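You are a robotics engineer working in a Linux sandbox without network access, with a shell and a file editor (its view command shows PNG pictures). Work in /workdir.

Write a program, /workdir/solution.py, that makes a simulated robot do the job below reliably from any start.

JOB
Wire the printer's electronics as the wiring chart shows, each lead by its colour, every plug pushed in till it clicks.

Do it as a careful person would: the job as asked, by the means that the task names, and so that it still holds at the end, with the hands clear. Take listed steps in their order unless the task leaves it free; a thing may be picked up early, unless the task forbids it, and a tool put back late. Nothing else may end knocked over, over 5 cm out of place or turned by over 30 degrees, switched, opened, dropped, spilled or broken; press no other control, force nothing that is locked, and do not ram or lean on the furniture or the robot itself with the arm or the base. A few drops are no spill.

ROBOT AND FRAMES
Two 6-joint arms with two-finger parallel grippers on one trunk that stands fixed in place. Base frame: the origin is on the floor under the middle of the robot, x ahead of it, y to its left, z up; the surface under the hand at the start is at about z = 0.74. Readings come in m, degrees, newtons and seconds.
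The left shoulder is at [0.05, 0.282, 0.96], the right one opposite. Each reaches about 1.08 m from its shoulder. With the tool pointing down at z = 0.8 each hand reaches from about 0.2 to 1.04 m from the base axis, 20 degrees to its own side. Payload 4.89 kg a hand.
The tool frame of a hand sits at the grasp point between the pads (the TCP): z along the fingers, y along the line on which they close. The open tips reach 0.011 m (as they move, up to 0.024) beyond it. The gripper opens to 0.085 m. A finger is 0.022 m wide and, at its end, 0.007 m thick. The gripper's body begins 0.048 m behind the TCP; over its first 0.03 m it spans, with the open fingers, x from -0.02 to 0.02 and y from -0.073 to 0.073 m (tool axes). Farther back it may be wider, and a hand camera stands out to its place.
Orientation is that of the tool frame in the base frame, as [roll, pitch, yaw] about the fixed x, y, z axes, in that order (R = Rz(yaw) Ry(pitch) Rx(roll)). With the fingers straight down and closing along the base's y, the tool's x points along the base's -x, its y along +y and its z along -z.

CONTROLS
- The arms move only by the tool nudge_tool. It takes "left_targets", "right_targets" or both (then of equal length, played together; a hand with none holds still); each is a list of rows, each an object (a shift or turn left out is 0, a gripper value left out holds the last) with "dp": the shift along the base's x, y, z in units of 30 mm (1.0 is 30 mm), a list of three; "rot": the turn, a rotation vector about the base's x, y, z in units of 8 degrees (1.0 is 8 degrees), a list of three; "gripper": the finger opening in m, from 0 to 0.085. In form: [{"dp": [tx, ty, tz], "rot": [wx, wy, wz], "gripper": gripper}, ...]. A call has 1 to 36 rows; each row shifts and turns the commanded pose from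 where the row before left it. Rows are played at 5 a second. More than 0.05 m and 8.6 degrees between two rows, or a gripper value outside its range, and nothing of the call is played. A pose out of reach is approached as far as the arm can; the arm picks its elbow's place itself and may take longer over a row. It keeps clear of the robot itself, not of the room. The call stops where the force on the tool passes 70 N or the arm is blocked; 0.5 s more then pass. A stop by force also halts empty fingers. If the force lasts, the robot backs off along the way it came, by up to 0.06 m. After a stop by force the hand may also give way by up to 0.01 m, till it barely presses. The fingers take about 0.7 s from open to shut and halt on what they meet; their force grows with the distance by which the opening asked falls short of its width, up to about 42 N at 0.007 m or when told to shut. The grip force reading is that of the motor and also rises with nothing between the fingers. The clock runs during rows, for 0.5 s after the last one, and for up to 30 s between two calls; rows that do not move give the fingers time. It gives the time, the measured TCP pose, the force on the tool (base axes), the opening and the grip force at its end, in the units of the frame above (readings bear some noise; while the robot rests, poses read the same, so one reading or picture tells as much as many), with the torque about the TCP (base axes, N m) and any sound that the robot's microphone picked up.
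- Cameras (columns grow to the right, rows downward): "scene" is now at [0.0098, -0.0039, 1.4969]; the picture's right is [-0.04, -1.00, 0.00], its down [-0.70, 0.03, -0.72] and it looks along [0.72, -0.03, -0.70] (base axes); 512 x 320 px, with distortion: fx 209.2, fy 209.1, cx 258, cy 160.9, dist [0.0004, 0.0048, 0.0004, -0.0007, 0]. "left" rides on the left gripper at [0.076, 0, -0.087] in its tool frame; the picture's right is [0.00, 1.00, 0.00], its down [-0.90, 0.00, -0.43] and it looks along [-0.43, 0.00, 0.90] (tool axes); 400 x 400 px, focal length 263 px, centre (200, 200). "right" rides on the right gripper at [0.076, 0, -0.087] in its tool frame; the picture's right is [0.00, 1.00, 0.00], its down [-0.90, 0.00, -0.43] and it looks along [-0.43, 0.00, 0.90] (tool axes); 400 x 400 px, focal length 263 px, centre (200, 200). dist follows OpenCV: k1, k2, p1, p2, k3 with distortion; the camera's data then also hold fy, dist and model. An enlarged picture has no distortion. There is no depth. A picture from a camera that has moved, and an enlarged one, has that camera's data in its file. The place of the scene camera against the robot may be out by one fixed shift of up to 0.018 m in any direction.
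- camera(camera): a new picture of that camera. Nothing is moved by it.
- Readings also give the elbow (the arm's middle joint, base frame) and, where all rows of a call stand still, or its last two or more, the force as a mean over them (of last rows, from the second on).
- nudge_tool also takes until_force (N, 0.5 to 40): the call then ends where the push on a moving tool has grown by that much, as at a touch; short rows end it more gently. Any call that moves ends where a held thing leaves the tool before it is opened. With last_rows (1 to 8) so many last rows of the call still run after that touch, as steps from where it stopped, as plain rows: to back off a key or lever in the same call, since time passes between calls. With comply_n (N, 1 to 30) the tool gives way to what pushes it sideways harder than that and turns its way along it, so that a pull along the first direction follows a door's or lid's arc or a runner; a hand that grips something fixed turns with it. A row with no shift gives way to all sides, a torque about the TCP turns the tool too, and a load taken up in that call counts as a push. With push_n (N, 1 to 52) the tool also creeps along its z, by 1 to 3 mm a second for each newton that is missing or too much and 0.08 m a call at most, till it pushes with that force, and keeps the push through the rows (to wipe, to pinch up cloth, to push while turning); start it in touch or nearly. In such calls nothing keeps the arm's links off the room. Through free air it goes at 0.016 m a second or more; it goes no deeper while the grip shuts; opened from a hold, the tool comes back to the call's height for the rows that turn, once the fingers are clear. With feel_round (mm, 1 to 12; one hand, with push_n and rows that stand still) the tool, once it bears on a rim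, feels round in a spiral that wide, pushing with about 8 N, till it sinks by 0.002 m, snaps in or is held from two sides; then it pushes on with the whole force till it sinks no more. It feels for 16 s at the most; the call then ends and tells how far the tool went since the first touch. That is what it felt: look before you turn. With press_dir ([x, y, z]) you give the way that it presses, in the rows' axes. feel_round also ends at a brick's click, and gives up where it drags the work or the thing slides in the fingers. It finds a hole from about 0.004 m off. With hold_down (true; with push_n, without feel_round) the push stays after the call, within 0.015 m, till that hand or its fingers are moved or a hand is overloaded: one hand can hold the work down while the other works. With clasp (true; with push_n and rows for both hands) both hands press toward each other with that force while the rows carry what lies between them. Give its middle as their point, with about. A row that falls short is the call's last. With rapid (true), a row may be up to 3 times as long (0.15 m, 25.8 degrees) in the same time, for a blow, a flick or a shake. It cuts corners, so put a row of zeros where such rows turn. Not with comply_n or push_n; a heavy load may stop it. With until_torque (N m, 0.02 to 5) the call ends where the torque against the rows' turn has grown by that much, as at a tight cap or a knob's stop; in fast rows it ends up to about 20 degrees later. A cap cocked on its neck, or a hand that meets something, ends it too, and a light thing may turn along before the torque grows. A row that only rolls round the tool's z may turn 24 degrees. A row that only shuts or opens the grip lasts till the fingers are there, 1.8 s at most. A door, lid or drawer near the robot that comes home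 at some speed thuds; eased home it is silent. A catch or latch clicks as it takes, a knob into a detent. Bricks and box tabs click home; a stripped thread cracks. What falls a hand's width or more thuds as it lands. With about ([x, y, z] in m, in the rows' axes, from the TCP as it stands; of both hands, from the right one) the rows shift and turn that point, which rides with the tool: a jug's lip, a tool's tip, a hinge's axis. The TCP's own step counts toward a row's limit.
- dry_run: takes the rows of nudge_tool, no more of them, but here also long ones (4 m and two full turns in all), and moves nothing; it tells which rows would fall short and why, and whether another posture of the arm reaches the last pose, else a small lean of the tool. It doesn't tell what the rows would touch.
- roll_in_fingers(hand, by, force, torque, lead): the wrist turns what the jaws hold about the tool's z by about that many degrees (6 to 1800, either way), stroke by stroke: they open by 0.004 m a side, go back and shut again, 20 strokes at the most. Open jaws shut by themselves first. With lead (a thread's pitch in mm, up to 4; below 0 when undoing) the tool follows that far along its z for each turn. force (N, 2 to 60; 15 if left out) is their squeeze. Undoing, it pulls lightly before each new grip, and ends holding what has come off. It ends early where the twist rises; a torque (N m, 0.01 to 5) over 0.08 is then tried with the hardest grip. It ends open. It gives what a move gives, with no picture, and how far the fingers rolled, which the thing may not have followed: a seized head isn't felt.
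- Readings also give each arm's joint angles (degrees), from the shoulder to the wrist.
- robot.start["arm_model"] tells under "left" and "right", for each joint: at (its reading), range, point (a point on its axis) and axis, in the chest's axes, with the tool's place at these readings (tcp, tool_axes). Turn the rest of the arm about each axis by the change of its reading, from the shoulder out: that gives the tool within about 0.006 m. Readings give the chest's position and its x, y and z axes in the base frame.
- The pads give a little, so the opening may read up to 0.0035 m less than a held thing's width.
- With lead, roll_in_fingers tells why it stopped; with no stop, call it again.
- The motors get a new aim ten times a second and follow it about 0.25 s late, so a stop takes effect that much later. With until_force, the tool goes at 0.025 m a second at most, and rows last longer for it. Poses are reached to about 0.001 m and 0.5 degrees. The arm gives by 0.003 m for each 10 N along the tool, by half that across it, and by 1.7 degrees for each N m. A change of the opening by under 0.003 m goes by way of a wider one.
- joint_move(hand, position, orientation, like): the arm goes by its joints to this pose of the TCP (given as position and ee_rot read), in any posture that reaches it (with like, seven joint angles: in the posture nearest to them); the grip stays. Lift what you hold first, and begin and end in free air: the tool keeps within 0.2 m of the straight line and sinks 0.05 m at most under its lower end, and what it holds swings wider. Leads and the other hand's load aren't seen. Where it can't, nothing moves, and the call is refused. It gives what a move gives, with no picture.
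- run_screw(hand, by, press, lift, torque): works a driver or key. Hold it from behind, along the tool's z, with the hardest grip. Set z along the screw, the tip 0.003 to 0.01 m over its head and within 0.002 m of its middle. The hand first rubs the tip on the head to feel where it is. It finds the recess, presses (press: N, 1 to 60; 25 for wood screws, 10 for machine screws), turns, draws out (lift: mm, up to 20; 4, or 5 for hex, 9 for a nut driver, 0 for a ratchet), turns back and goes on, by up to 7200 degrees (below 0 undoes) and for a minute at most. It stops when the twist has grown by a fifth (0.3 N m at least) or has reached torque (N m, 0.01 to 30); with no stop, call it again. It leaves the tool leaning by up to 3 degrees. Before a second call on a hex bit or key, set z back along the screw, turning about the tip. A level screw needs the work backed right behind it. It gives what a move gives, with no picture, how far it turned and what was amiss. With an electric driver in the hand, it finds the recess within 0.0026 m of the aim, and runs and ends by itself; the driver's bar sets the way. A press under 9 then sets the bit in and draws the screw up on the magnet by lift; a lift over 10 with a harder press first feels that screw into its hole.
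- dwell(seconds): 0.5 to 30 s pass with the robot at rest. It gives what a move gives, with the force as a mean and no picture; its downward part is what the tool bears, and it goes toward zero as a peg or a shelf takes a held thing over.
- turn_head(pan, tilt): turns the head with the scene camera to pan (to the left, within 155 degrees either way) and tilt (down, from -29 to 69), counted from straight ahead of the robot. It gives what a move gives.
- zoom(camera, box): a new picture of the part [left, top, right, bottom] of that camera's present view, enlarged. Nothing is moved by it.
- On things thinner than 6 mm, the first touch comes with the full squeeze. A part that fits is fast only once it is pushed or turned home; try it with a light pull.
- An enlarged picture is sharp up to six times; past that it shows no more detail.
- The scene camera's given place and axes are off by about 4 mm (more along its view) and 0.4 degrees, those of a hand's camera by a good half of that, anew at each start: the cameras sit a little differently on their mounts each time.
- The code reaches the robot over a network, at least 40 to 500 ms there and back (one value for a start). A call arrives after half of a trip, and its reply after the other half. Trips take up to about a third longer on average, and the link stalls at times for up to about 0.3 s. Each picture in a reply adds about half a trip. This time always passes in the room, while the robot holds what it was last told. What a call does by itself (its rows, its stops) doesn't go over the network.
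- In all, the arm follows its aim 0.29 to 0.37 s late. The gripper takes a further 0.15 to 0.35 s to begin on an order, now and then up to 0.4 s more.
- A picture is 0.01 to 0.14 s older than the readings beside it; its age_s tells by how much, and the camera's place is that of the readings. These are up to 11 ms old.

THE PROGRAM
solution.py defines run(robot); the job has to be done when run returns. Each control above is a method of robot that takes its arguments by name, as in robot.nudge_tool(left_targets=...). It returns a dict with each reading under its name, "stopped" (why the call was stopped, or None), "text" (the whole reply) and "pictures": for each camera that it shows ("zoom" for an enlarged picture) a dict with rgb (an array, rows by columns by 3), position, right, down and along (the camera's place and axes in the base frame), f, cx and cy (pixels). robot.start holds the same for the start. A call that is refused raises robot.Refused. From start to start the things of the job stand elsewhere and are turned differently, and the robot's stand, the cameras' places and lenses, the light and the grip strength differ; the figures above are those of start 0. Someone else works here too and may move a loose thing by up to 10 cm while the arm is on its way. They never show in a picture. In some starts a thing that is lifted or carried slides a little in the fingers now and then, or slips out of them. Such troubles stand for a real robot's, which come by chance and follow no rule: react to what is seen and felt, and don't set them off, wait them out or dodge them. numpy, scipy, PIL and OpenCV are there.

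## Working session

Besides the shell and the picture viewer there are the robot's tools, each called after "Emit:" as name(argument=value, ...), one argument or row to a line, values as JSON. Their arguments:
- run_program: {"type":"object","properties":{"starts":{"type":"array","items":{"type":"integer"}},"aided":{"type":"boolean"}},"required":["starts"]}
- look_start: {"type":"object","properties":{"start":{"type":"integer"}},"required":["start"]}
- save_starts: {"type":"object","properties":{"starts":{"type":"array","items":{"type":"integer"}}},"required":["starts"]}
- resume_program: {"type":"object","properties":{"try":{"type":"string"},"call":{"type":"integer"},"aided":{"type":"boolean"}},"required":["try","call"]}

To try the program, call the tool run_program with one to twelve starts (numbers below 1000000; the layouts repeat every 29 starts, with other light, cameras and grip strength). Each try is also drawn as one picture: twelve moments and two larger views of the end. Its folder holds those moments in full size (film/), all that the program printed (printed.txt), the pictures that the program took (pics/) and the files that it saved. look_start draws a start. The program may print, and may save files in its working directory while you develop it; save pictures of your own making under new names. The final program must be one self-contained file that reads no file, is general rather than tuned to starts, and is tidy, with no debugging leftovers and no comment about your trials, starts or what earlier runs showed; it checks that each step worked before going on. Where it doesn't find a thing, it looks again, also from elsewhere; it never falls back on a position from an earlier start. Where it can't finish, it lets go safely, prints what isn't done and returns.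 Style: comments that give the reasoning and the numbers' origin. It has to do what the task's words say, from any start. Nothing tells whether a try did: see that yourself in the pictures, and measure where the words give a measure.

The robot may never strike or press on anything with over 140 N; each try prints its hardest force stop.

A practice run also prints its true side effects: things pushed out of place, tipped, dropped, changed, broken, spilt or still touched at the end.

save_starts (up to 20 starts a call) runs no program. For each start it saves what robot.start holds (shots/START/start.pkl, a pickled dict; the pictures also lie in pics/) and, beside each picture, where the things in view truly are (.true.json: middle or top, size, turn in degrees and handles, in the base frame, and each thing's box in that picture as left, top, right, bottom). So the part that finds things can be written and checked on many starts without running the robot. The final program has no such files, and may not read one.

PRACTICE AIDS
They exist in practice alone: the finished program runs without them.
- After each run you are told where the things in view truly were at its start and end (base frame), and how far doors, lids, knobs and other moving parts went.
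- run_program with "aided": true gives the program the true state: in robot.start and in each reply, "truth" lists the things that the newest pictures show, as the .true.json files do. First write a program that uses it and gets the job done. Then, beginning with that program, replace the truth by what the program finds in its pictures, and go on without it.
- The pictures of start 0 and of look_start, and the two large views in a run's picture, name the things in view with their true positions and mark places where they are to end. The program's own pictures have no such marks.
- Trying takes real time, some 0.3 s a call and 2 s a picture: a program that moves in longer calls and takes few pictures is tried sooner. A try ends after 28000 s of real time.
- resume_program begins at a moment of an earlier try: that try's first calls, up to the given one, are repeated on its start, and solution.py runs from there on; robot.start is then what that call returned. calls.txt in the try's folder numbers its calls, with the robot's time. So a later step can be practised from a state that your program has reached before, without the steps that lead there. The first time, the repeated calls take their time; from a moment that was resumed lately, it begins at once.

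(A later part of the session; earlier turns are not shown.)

Emit:
run_program(
  starts=[168,200,201,202,203,204,205,206,207,208,209,210],
  aided=false,
)

```text
start 168: the program ran to its end; ended at 672 s after 280 calls; force stops 0; side effects: none; picture: runs/037_start168/film.png
truly, at the start (base frame, m): red lead middle [0.842, -0.08, 0.743]; red plug middle [0.791, 0.015, 0.746], turned 33.0 degrees; red plug middle [0.825, 0.037, 0.746], turned 33.0 degrees; green lead middle [0.735, 0.19, 0.743]; green plug middle [0.799, 0.103, 0.746], turned -148.0 degrees; green plug middle [0.832, 0.125, 0.746], turned -148.0 degrees; blue lead middle [0.853, 0.326, 0.743]; blue plug middle [0.828, 0.218, 0.746], turned 169.0 degrees; blue plug middle [0.867, 0.21, 0.746], turned 170.0 degrees; yellow lead middle [0.724, 0.377, 0.743]; yellow plug middle [0.707, 0.263, 0.746], turned -178.0 degrees; yellow plug middle [0.747, 0.264, 0.746], turned -178.0 degrees; black lead middle [0.598, -0.083, 0.743]; black plug middle [0.646, 0.022, 0.746], turned -35.0 degrees; black plug middle [0.679, -0.002, 0.746], turned -35.0 degrees
truly, at the end (base frame, m): red lead middle [0.76, 0.224, 0.774]; red plug middle [0.862, 0.13, 0.784], turned -90.0 degrees; red plug middle [0.862, 0.3, 0.784], turned 90.0 degrees; green lead middle [0.778, 0.301, 0.763]; green plug middle [0.862, 0.43, 0.784], turned 90.0 degrees; green plug middle [0.862, 0.17, 0.784], turned -90.0 degrees; blue lead middle [0.755, -0.008, 0.76]; blue plug middle [0.862, -0.04, 0.783], turned -90.0 degrees; blue plug middle [0.862, 0.05, 0.784], turned -90.0 degrees; yellow lead middle [0.778, -0.02, 0.761]; yellow plug middle [0.863, 0.09, 0.784], turned -90.0 degrees; yellow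 plug middle [0.863, -0.125, 0.784], turned -90.0 degrees; black lead middle [0.756, 0.277, 0.768]; black plug middle [0.863, 0.365, 0.784], turned -91.0 degrees; black plug middle [0.862, 0.21, 0.783], turned -90.0 degrees
The insert step of the blue lead failed (slipped out).
All ten plugs have clicked in.

start 200: the program ran to its end; ended at 846 s after 336 calls; force stops 0; side effects: none; picture: runs/037_start200/film.png
truly, at the start (base frame, m): red lead middle [0.799, -0.333, 0.743]; red plug middle [0.759, -0.234, 0.746], turned 28.0 degrees; red plug middle [0.795, -0.215, 0.746], turned 28.0 degrees; green lead middle [0.664, 0.007, 0.743]; green plug middle [0.625, -0.098, 0.746], turned 164.0 degrees; green plug middle [0.663, -0.109, 0.746], turned 163.0 degrees; blue lead middle [0.696, 0.157, 0.743]; blue plug middle [0.706, 0.04, 0.746], turned -144.0 degrees; blue plug middle [0.738, 0.063, 0.746], turned -144.0 degrees; yellow lead middle [0.667, 0.264, 0.743]; yellow plug middle [0.598, 0.17, 0.746], turned 154.0 degrees; yellow plug middle [0.634, 0.152, 0.746], turned 154.0 degrees; black lead middle [0.646, -0.305, 0.743]; black plug middle [0.575, -0.215, 0.746], turned 28.0 degrees; black plug middle [0.61, -0.196, 0.746], turned 28.0 degrees
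truly, at the end (base frame, m): red lead middle [0.719, 0.039, 0.77]; red plug middle [0.812, -0.07, 0.783], turned -90.0 degrees; red plug middle [0.812, 0.1, 0.784], turned -90.0 degrees; green lead middle [0.723, 0.097, 0.764]; green plug middle [0.812, -0.03, 0.784], turned -90.0 degrees; green plug middle [0.812, 0.23, 0.784], turned -90.0 degrees; blue lead middle [0.71, -0.168, 0.759]; blue plug middle [0.812, -0.24, 0.784], turned -90.0 degrees; blue plug middle [0.812, -0.15, 0.784], turned -90.0 degrees; yellow lead middle [0.721, -0.218, 0.763]; yellow plug middle [0.813, -0.11, 0.784], turned -90.0 degrees; yellow plug middle [0.813, -0.325, 0.784], turned -90.0 degrees; black lead middle [0.708, 0.083, 0.759]; black plug middle [0.813, 0.165, 0.784], turned -89.0 degrees; black plug middle [0.813, 0.01, 0.784], turned -91.0 degrees
The insert step of the red lead failed (slid).
The insert step of the black lead failed (slid).
All ten plugs have clicked in.

start 201: the program ran to its end; ended at 717 s after 292 calls; force stops 0; side effects: none; picture: runs/037_start201/film.png
truly, at the start (base frame, m): red lead middle [0.782, -0.006, 0.743]; red plug middle [0.764, 0.107, 0.746], turned -1.0 degrees; red plug middle [0.804, 0.107, 0.746], turned -1.0 degrees; green lead middle [0.671, 0.159, 0.743]; green plug middle [0.663, 0.044, 0.746], turned -175.0 degrees; green plug middle [0.702, 0.048, 0.746], turned -175.0 degrees; blue lead middle [0.838, 0.333, 0.743]; blue plug middle [0.791, 0.235, 0.746], turned 153.0 degrees; blue plug middle [0.827, 0.217, 0.746], turned 153.0 degrees; yellow lead middle [0.76, 0.381, 0.743]; yellow plug middle [0.691, 0.287, 0.746], turned 154.0 degrees; yellow plug middle [0.727, 0.269, 0.746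], turned 154.0 degrees; black lead middle [0.723, -0.215, 0.743]; black plug middle [0.656, -0.121, 0.746], turned 25.0 degrees; black plug middle [0.692, -0.104, 0.746], turned 25.0 degrees
truly, at the end (base frame, m): red lead middle [0.769, 0.205, 0.762]; red plug middle [0.862, 0.13, 0.784], turned -90.0 degrees; red plug middle [0.862, 0.3, 0.784], turned -90.0 degrees; green lead middle [0.792, 0.306, 0.773]; green plug middle [0.862, 0.17, 0.784], turned -90.0 degrees; green plug middle [0.862, 0.43, 0.784], turned -90.0 degrees; blue lead middle [0.756, -0.012, 0.759]; blue plug middle [0.862, -0.04, 0.784], turned -90.0 degrees; blue plug middle [0.862, 0.05, 0.784], turned -90.0 degrees; yellow lead middle [0.769, -0.017, 0.768]; yellow plug middle [0.864, 0.09, 0.784], turned -90.0 degrees; yellow plug middle [0.863, -0.125, 0.784], turned -90.0 degrees; black lead middle [0.759, 0.288, 0.758]; black plug middle [0.863, 0.365, 0.784], turned -90.0 degrees; black plug middle [0.863, 0.21, 0.784], turned -90.0 degrees
The insert step of the red lead failed (on its side).
All ten plugs have clicked in.

start 202: the program ran to its end; ended at 646 s after 281 calls; force stops 0; side effects: none; picture: runs/037_start202/film.png
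truly, at the start (base frame, m): red lead middle [0.781, -0.138, 0.743]; red plug middle [0.739, -0.031, 0.746], turned 11.0 degrees; red plug middle [0.779, -0.023, 0.746], turned 11.0 degrees; green lead middle [0.591, 0.158, 0.743]; green plug middle [0.646, 0.057, 0.746], turned -142.0 degrees; green plug middle [0.677, 0.082, 0.746], turned -142.0 degrees; blue lead middle [0.784, 0.212, 0.743]; blue plug middle [0.769, 0.099, 0.746], turned -178.0 degrees; blue plug middle [0.809, 0.1, 0.746], turned -178.0 degrees; yellow lead middle [0.632, 0.382, 0.743]; yellow plug middle [0.591, 0.274, 0.746], turned 169.0 degrees; yellow plug middle [0.63, 0.266, 0.746], turned 169.0 degrees; black lead middle [0.599, -0.225, 0.743]; black plug middle [0.614, -0.11, 0.746], turned -17.0 degrees; black plug middle [0.652, -0.122, 0.746], turned -17.0 degrees
truly, at the end (base frame, m): red lead middle [0.711, 0.218, 0.772]; red plug middle [0.812, 0.13, 0.784], turned -90.0 degrees; red plug middle [0.812, 0.3, 0.784], turned -90.0 degrees; green lead middle [0.741, 0.299, 0.76]; green plug middle [0.812, 0.43, 0.784], turned -90.0 degrees; green plug middle [0.812, 0.17, 0.784], turned -90.0 degrees; blue lead middle [0.704, 0.001, 0.761]; blue plug middle [0.812, -0.04, 0.784], turned -90.0 degrees; blue plug middle [0.812, 0.05, 0.784], turned -90.0 degrees; yellow lead middle [0.716, -0.019, 0.761]; yellow plug middle [0.814, -0.125, 0.784], turned -90.0 degrees; yellow plug middle [0.814, 0.09, 0.784], turned -90.0 degrees; black lead middle [0.707, 0.281, 0.761]; black plug middle [0.813, 0.365, 0.784], turned -90.0 degrees; black plug middle [0.813, 0.21, 0.784], turned -90.0 degrees
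All ten plugs have clicked in.

start 203: the program ran to its end; ended at 673 s after 272 calls; force stops 0; side effects: none; picture: runs/037_start203/film.png
truly, at the start (base frame, m): red lead middle [0.708, -0.095, 0.743]; red plug middle [0.76, 0.008, 0.746], turned -37.0 degrees; red plug middle [0.792, -0.016, 0.746], turned -37.0 degrees; green lead middle [0.658, 0.145, 0.743]; green plug middle [0.657, 0.03, 0.746], turned -171.0 degrees; green plug middle [0.696, 0.037, 0.746], turned -171.0 degrees; blue lead middle [0.796, 0.171, 0.743]; blue plug middle [0.809, 0.057, 0.746], turned -164.0 degrees; blue plug middle [0.847, 0.068, 0.746], turned -164.0 degrees; yellow lead middle [0.766, 0.307, 0.743]; yellow plug middle [0.697, 0.214, 0.746], turned 153.0 degrees; yellow plug middle [0.732, 0.196, 0.746], turned 154.0 degrees; black lead middle [0.685, -0.206, 0.744]; black plug middle [0.61, -0.117, 0.746], turned 30.0 degrees; black plug middle [0.645, -0.099, 0.746], turned 28.0 degrees
truly, at the end (base frame, m): red lead middle [0.759, 0.166, 0.761]; red plug middle [0.862, 0.25, 0.784], turned -90.0 degrees; red plug middle [0.862, 0.08, 0.784], turned -90.0 degrees; green lead middle [0.775, 0.251, 0.761]; green plug middle [0.862, 0.12, 0.784], turned -90.0 degrees; green plug middle [0.862, 0.38, 0.784], turned -90.0 degrees; blue lead middle [0.759, -0.03, 0.763]; blue plug middle [0.862, 0.0, 0.783], turned -90.0 degrees; blue plug middle [0.862, -0.09, 0.783], turned -90.0 degrees; yellow lead middle [0.767, -0.068, 0.765]; yellow plug middle [0.863, 0.04, 0.784], turned -90.0 degrees; yellow plug middle [0.864, -0.175, 0.784], turned -90.0 degrees; black lead middle [0.769, 0.238, 0.764]; black plug middle [0.863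, 0.16, 0.784], turned -90.0 degrees; black plug middle [0.863, 0.315, 0.784], turned -90.0 degrees
All ten plugs have clicked in.

start 204: the program ran to its end; ended at 667 s after 278 calls; force stops 0; side effects: none; picture: runs/037_start204/film.png
truly, at the start (base frame, m): red lead middle [0.824, -0.159, 0.743]; red plug middle [0.817, -0.044, 0.746], turned -7.0 degrees; red plug middle [0.857, -0.049, 0.746], turned -7.0 degrees; green lead middle [0.686, 0.089, 0.743]; green plug middle [0.657, -0.021, 0.746], turned 175.0 degrees; green plug middle [0.697, -0.025, 0.746], turned 175.0 degrees; blue lead middle [0.789, 0.15, 0.743]; blue plug middle [0.748, 0.043, 0.746], turned 169.0 degrees; blue plug middle [0.787, 0.036, 0.746], turned 169.0 degrees; yellow lead middle [0.561, 0.197, 0.743]; yellow plug middle [0.592, 0.085, 0.746], turned -154.0 degrees; yellow plug middle [0.628, 0.102, 0.746], turned -154.0 degrees; black lead middle [0.668, -0.273, 0.743]; black plug middle [0.679, -0.158, 0.746], turned -15.0 degrees; black plug middle [0.717, -0.169, 0.746], turned -15.0 degrees
truly, at the end (base frame, m): red lead middle [0.758, 0.066, 0.76]; red plug middle [0.862, 0.15, 0.783], turned -90.0 degrees; red plug middle [0.862, -0.02, 0.784], turned -90.0 degrees; green lead middle [0.792, 0.149, 0.759]; green plug middle [0.862, 0.28, 0.784], turned -90.0 degrees; green plug middle [0.862, 0.02, 0.784], turned -90.0 degrees; blue lead middle [0.755, -0.137, 0.767]; blue plug middle [0.862, -0.1, 0.784], turned -90.0 degrees; blue plug middle [0.862, -0.19, 0.784], turned -90.0 degrees; yellow lead middle [0.765, -0.167, 0.76]; yellow plug middle [0.863, -0.275, 0.783], turned -91.0 degrees; yellow plug middle [0.864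, -0.06, 0.784], turned -90.0 degrees; black lead middle [0.757, 0.14, 0.761]; black plug middle [0.863, 0.215, 0.784], turned -90.0 degrees; black plug middle [0.863, 0.06, 0.784], turned -90.0 degrees
All ten plugs have clicked in.

start 205: the program ran to its end; ended at 698 s after 284 calls; force stops 0; side effects: none; picture: runs/037_start205/film.png
truly, at the start (base frame, m): red lead middle [0.786, -0.164, 0.743]; red plug middle [0.739, -0.06, 0.746], turned 17.0 degrees; red plug middle [0.777, -0.049, 0.746], turned 17.0 degrees; green lead middle [0.614, 0.127, 0.743]; green plug middle [0.603, 0.013, 0.746], turned -176.0 degrees; green plug middle [0.643, 0.016, 0.746], turned -175.0 degrees; blue lead middle [0.647, 0.164, 0.743]; blue plug middle [0.694, 0.06, 0.746], turned -147.0 degrees; blue plug middle [0.726, 0.082, 0.746], turned -145.0 degrees; yellow lead middle [0.513, 0.222, 0.743]; yellow plug middle [0.533, 0.107, 0.746], turned -160.0 degrees; yellow plug middle [0.571, 0.121, 0.746], turned -160.0 degrees; black lead middle [0.594, -0.279, 0.743]; black plug middle [0.638, -0.172, 0.746], turned -33.0 degrees; black plug middle [0.672, -0.194, 0.746], turned -33.0 degrees
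truly, at the end (base frame, m): red lead middle [0.712, 0.118, 0.769]; red plug middle [0.812, 0.03, 0.784], turned -90.0 degrees; red plug middle [0.812, 0.2, 0.784], turned -90.0 degrees; green lead middle [0.741, 0.2, 0.759]; green plug middle [0.812, 0.33, 0.784], turned -90.0 degrees; green plug middle [0.812, 0.07, 0.784], turned -90.0 degrees; blue lead middle [0.704, -0.098, 0.76]; blue plug middle [0.812, -0.14, 0.784], turned -90.0 degrees; blue plug middle [0.812, -0.05, 0.784], turned -90.0 degrees; yellow lead middle [0.714, -0.119, 0.764]; yellow plug middle [0.813, -0.225, 0.784], turned -90.0 degrees; yellow plug middle [0.814, -0.01, 0.784], turned -90.0 degrees; black lead middle [0.71, 0.192, 0.768]; black plug middle [0.813, 0.11, 0.784], turned -90.0 degrees; black plug middle [0.813, 0.265, 0.784], turned -90.0 degrees
The insert step of the green lead failed (on its side).
All ten plugs have clicked in.

start 206: the program ran to its end; ended at 733 s after 292 calls; force stops 0; side effects: none; picture: runs/037_start206/film.png
truly, at the start (base frame, m): red lead middle [0.737, -0.103, 0.744]; red plug middle [0.762, 0.002, 0.746], turned -27.0 degrees; red plug middle [0.803, -0.002, 0.746], turned -26.0 degrees; green lead middle [0.56, 0.088, 0.743]; green plug middle [0.608, -0.016, 0.746], turned -145.0 degrees; green plug middle [0.641, 0.006, 0.746], turned -145.0 degrees; blue lead middle [0.794, 0.269, 0.743]; blue plug middle [0.754, 0.165, 0.746], turned 162.0 degrees; blue plug middle [0.792, 0.153, 0.746], turned 162.0 degrees; yellow lead middle [0.587, 0.354, 0.743]; yellow plug middle [0.601, 0.239, 0.746], turned -163.0 degrees; yellow plug middle [0.639, 0.251, 0.746], turned -163.0 degrees; black lead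 middle [0.697, -0.218, 0.743]; black plug middle [0.623, -0.125, 0.746], turned 27.0 degrees; black plug middle [0.666, -0.111, 0.747], turned 31.0 degrees
truly, at the end (base frame, m): red lead middle [0.722, 0.114, 0.766]; red plug middle [0.812, 0.2, 0.784], turned 90.0 degrees; red plug middle [0.812, 0.03, 0.784], turned 90.0 degrees; green lead middle [0.733, 0.2, 0.773]; green plug middle [0.812, 0.33, 0.784], turned -90.0 degrees; green plug middle [0.812, 0.07, 0.784], turned -90.0 degrees; blue lead middle [0.704, -0.099, 0.759]; blue plug middle [0.812, -0.141, 0.784], turned -90.0 degrees; blue plug middle [0.812, -0.05, 0.784], turned -90.0 degrees; yellow lead middle [0.724, -0.117, 0.762]; yellow plug middle [0.813, -0.01, 0.784], turned -90.0 degrees; yellow plug middle [0.814, -0.225, 0.784], turned -90.0 degrees; black lead middle [0.711, 0.191, 0.763]; black plug middle [0.813, 0.11, 0.784], turned -90.0 degrees; black plug middle [0.813, 0.265, 0.784], turned -90.0 degrees
All ten plugs have clicked in.

start 207: the program ran to its end; ended at 720 s after 290 calls; force stops 0; side effects: none; picture: runs/037_start207/film.png
truly, at the start (base frame, m): red lead middle [0.839, -0.189, 0.743]; red plug middle [0.788, -0.093, 0.746], turned 30.0 degrees; red plug middle [0.822, -0.072, 0.746], turned 30.0 degrees; green lead middle [0.754, 0.068, 0.743]; green plug middle [0.696, -0.028, 0.746], turned 151.0 degrees; green plug middle [0.731, -0.047, 0.746], turned 151.0 degrees; blue lead middle [0.816, 0.143, 0.743]; blue plug middle [0.789, 0.032, 0.746], turned 176.0 degrees; blue plug middle [0.829, 0.029, 0.746], turned 176.0 degrees; yellow lead middle [0.774, 0.295, 0.743]; yellow plug middle [0.692, 0.214, 0.746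], turned 145.0 degrees; yellow plug middle [0.724, 0.191, 0.746], turned 145.0 degrees; black lead middle [0.615, -0.227, 0.743]; black plug middle [0.626, -0.112, 0.746], turned -16.0 degrees; black plug middle [0.664, -0.123, 0.746], turned -16.0 degrees
truly, at the end (base frame, m): red lead middle [0.774, 0.112, 0.761]; red plug middle [0.862, 0.03, 0.783], turned -90.0 degrees; red plug middle [0.862, 0.2, 0.784], turned -90.0 degrees; green lead middle [0.781, 0.2, 0.767]; green plug middle [0.862, 0.33, 0.784], turned -90.0 degrees; green plug middle [0.862, 0.07, 0.784], turned -90.0 degrees; blue lead middle [0.758, -0.08, 0.763]; blue plug middle [0.862, -0.05, 0.784], turned -90.0 degrees; blue plug middle [0.862, -0.14, 0.784], turned -90.0 degrees; yellow lead middle [0.767, -0.118, 0.765]; yellow plug middle [0.864, -0.01, 0.784], turned -90.0 degrees; yellow plug middle [0.863, -0.225, 0.784], turned -90.0 degrees; black lead middle [0.757, 0.189, 0.761]; black plug middle [0.863, 0.265, 0.784], turned -90.0 degrees; black plug middle [0.863, 0.11, 0.784], turned -90.0 degrees
All ten plugs have clicked in.

start 208: the program ran to its end; ended at 745 s after 274 calls; force stops 0; side effects: none; picture: runs/037_start208/film.png
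truly, at the start (base frame, m): red lead middle [0.773, -0.139, 0.743]; red plug middle [0.815, -0.032, 0.746], turned -31.0 degrees; red plug middle [0.849, -0.052, 0.746], turned -31.0 degrees; green lead middle [0.737, 0.158, 0.743]; green plug middle [0.727, 0.044, 0.746], turned -175.0 degrees; green plug middle [0.767, 0.047, 0.746], turned -175.0 degrees; blue lead middle [0.794, 0.288, 0.743]; blue plug middle [0.827, 0.178, 0.746], turned -153.0 degrees; blue plug middle [0.863, 0.196, 0.746], turned -154.0 degrees; yellow lead middle [0.665, 0.419, 0.743]; yellow plug middle [0.673, 0.303, 0.746], turned -166.0 degrees; yellow plug middle [0.712, 0.313, 0.746], turned -166.0 degrees; black lead middle [0.547, -0.158, 0.743]; black plug middle [0.583, -0.048, 0.746], turned -28.0 degrees; black plug middle [0.619, -0.067, 0.746], turned -28.0 degrees
truly, at the end (base frame, m): red lead middle [0.76, 0.167, 0.768]; red plug middle [0.862, 0.08, 0.784], turned -90.0 degrees; red plug middle [0.862, 0.25, 0.784], turned -90.0 degrees; green lead middle [0.775, 0.249, 0.76]; green plug middle [0.862, 0.12, 0.783], turned -90.0 degrees; green plug middle [0.862, 0.38, 0.784], turned -90.0 degrees; blue lead middle [0.753, -0.046, 0.761]; blue plug middle [0.862, -0.09, 0.784], turned -90.0 degrees; blue plug middle [0.862, 0.0, 0.784], turned -90.0 degrees; yellow lead middle [0.79, -0.074, 0.771]; yellow plug middle [0.863, -0.176, 0.784], turned -90.0 degrees; yellow plug middle [0.863, 0.04, 0.784], turned -90.0 degrees; black lead middle [0.766, 0.235, 0.769]; black plug middle [0.863, 0.16, 0.784], turned -90.0 degrees; black plug middle [0.862, 0.315, 0.783], turned -90.0 degrees
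The insert step of the yellow lead failed (slipped out).
Something fell while the yellow lead was handled.
All ten plugs have clicked in.

start 209: the program ran to its end; ended at 715 s after 276 calls; force stops 0; side effects: none; picture: runs/037_start209/film.png
truly, at the start (base frame, m): red lead middle [0.752, -0.08, 0.743]; red plug middle [0.723, 0.026, 0.746], turned 16.0 degrees; red plug middle [0.761, 0.037, 0.746], turned 16.0 degrees; green lead middle [0.593, 0.143, 0.744]; green plug middle [0.565, 0.035, 0.746], turned 176.0 degrees; green plug middle [0.604, 0.026, 0.746], turned 176.0 degrees; blue lead middle [0.703, 0.236, 0.743]; blue plug middle [0.723, 0.123, 0.746], turned -160.0 degrees; blue plug middle [0.761, 0.137, 0.746], turned -160.0 degrees; yellow lead middle [0.544, 0.187, 0.744]; yellow plug middle [0.476, 0.091, 0.746], turned 154.0 degrees; yellow plug middle [0.513, 0.077, 0.746], turned 156.0 degrees; black lead middle [0.463, -0.191, 0.743]; black plug middle [0.483, -0.077, 0.746], turned -20.0 degrees; black plug middle [0.521, -0.091, 0.746], turned -20.0 degrees
truly, at the end (base frame, m): red lead middle [0.665, 0.127, 0.774]; red plug middle [0.761, 0.03, 0.783], turned -90.0 degrees; red plug middle [0.762, 0.2, 0.785], turned -90.0 degrees; green lead middle [0.671, 0.198, 0.78]; green plug middle [0.762, 0.33, 0.784], turned 90.0 degrees; green plug middle [0.762, 0.07, 0.784], turned 90.0 degrees; blue lead middle [0.656, -0.089, 0.766]; blue plug middle [0.762, -0.05, 0.784], turned -90.0 degrees; blue plug middle [0.762, -0.14, 0.784], turned -90.0 degrees; yellow lead middle [0.664, -0.114, 0.765]; yellow plug middle [0.763, -0.225, 0.784], turned -90.0 degrees; yellow plug middle [0.764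, -0.01, 0.784], turned -90.0 degrees; black lead middle [0.657, 0.188, 0.76]; black plug middle [0.763, 0.265, 0.784], turned -90.0 degrees; black plug middle [0.762, 0.11, 0.783], turned -89.0 degrees
All ten plugs have clicked in.

start 210: the program ran to its end; ended at 719 s after 262 calls; force stops 0; side effects: none; picture: runs/037_start210/film.png
truly, at the start (base frame, m): red lead middle [0.718, -0.225, 0.743]; red plug middle [0.691, -0.114, 0.746], turned 3.0 degrees; red plug middle [0.731, -0.111, 0.746], turned 3.0 degrees; green lead middle [0.546, 0.034, 0.743]; green plug middle [0.582, -0.075, 0.746], turned -152.0 degrees; green plug middle [0.617, -0.056, 0.746], turned -152.0 degrees; blue lead middle [0.742, 0.106, 0.743]; blue plug middle [0.713, -0.005, 0.746], turned 175.0 degrees; blue plug middle [0.753, -0.008, 0.746], turned 175.0 degrees; yellow lead middle [0.607, 0.264, 0.743]; yellow plug middle [0.58, 0.151, 0.746], turned 177.0 degrees; yellow plug middle [0.62, 0.149, 0.746], turned 177.0 degrees; black lead middle [0.673, -0.368, 0.743]; black plug middle [0.585, -0.293, 0.746], turned 39.0 degrees; black plug middle [0.616, -0.268, 0.746], turned 39.0 degrees
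truly, at the end (base frame, m): red lead middle [0.66, 0.017, 0.771]; red plug middle [0.762, -0.07, 0.784], turned -90.0 degrees; red plug middle [0.762, 0.1, 0.784], turned -90.0 degrees; green lead middle [0.691, 0.099, 0.758]; green plug middle [0.762, 0.23, 0.783], turned -90.0 degrees; green plug middle [0.762, -0.03, 0.784], turned -90.0 degrees; blue lead middle [0.654, -0.197, 0.76]; blue plug middle [0.762, -0.24, 0.784], turned -90.0 degrees; blue plug middle [0.762, -0.15, 0.784], turned -90.0 degrees; yellow lead middle [0.691, -0.222, 0.771]; yellow plug middle [0.763, -0.325, 0.783], turned -90.0 degrees; yellow plug middle [0.764, -0.11, 0.784], turned -90.0 degrees; black lead middle [0.659, 0.085, 0.77]; black plug middle [0.763, 0.01, 0.784], turned -90.0 degrees; black plug middle [0.763, 0.165, 0.784], turned -90.0 degrees
All ten plugs have clicked in.
```

View /workdir/runs/037_start168/film.png

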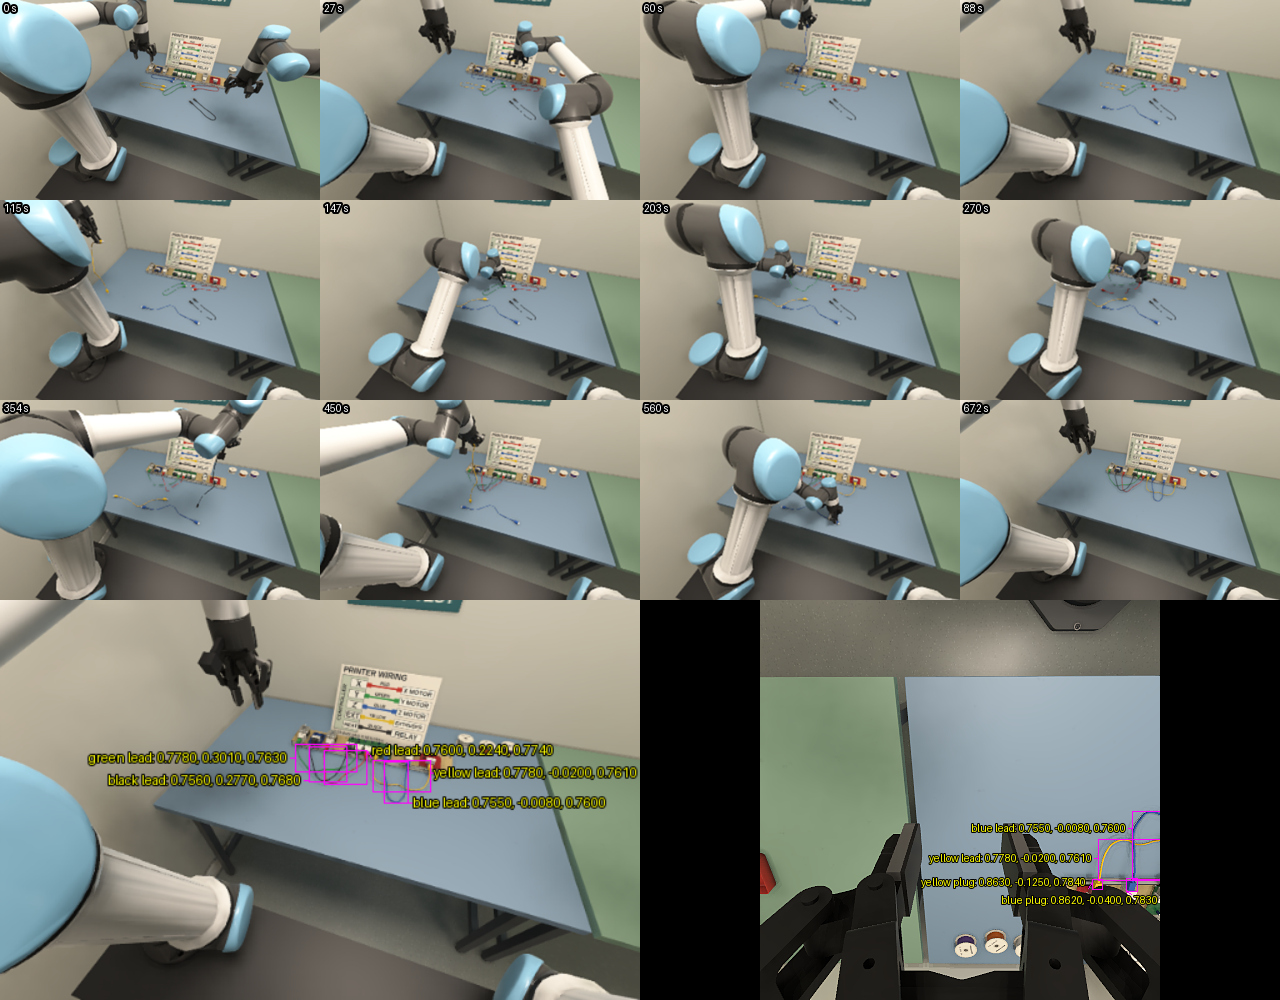

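View /workdir/runs/037_start208/film.png

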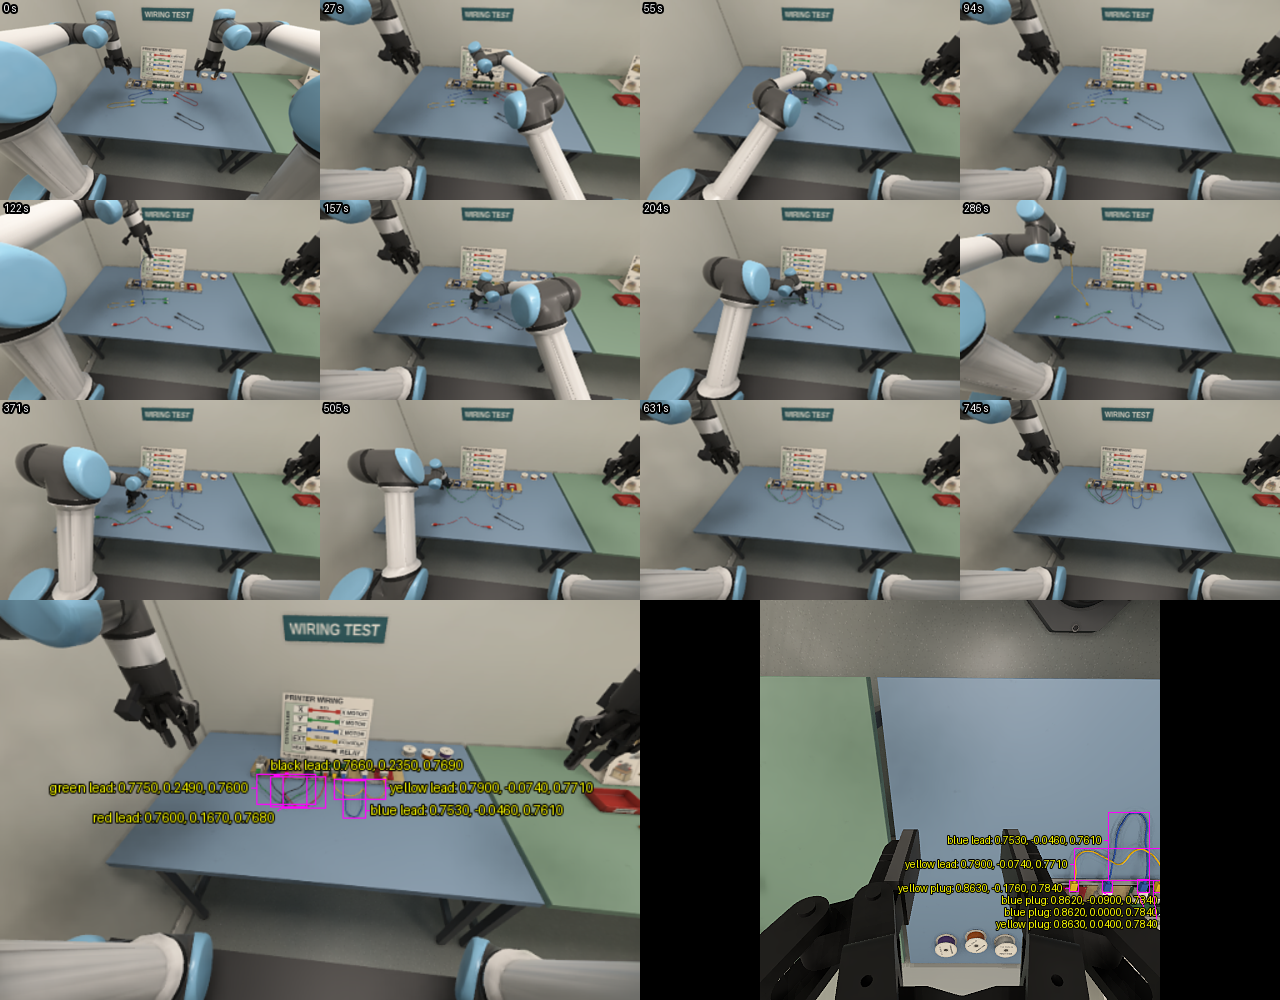

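```bash
cd /workdir/runs/037_start208; ls; ls film; ls pics | head -20; cat printed.txt; head -5 calls.txt; grep -c . calls.txt
```

```text
calls.txt
film
film.png
pics
printed.txt
solution.py
00_0s.png
01_27s.png
02_55s.png
03_94s.png
04_122s.png
05_157s.png
06_204s.png
07_286s.png
08_371s.png
09_505s.png
10_631s.png
11_745s.png
000_left.json
000_left.png
000_right.json
000_right.png
000_scene.json
000_scene.png
004_zoom.json
004_zoom.png
005_zoom.json
005_zoom.png
006_zoom.json
006_zoom.png
008_zoom.json
008_zoom.png
011_zoom.json
011_zoom.png
013_zoom.json
013_zoom.png
016_zoom.json
016_zoom.png
The insert step of the yellow lead failed (slipped out).
Something fell while the yellow lead was handled.
All ten plugs have clicked in.
1 3.0 s nudge_tool
2 6.5 s nudge_tool
3 6.7 s zoom
4 7.4 s zoom
5 7.6 s zoom
274
```

```bash
cd /workdir; cat > dev/endsheet.py <<'EOF'
import sys, glob, os
from PIL import Image, ImageDraw
runs = sys.argv[2:]
W, H = 400, 250
sheet = Image.new("RGB", (W * 4, H * ((len(runs) + 3) // 4)))
for i, run in enumerate(runs):
    last = sorted(glob.glob(run + "/pics/*_zoom.png"))[-1]
    im = Image.open(last).convert("RGB").resize((W, H), Image.LANCZOS)
    ImageDraw.Draw(im).text((4, H - 14), os.path.basename(run), fill="yellow")
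    sheet.paste(im, (W * (i % 4), H * (i // 4)))
sheet.save(sys.argv[1])
EOF
python3 dev/endsheet.py /tmp/end.png runs/037_start*
cat > dev/chartsheet.py <<'EOF'
import sys, glob, os, json
import numpy as np
from PIL import Image, ImageDraw
runs = sys.argv[2:]
W, H = 320, 200
sheet = Image.new("RGB", (W * 4, H * ((len(runs) + 3) // 4)))
for i, run in enumerate(runs):
    scene = []
    for p in sorted(glob.glob(run + "/pics/*_zoom.png")):
        im = Image.open(p)
        if im.size[0] > im.size[1] * 1.3:
            scene.append(p)
    im = Image.open(scene[3]).convert("RGB").resize((W, H), Image.LANCZOS)
    ImageDraw.Draw(im).text((4, H - 14), os.path.basename(run), fill="yellow")
    sheet.paste(im, (W * (i % 4), H * (i // 4)))
sheet.save(sys.argv[1])
EOF
python3 dev/chartsheet.py /tmp/chart.png runs/037_start*; cmp solution.py runs/037_start208/solution.py && echo same
```

```text
same
```

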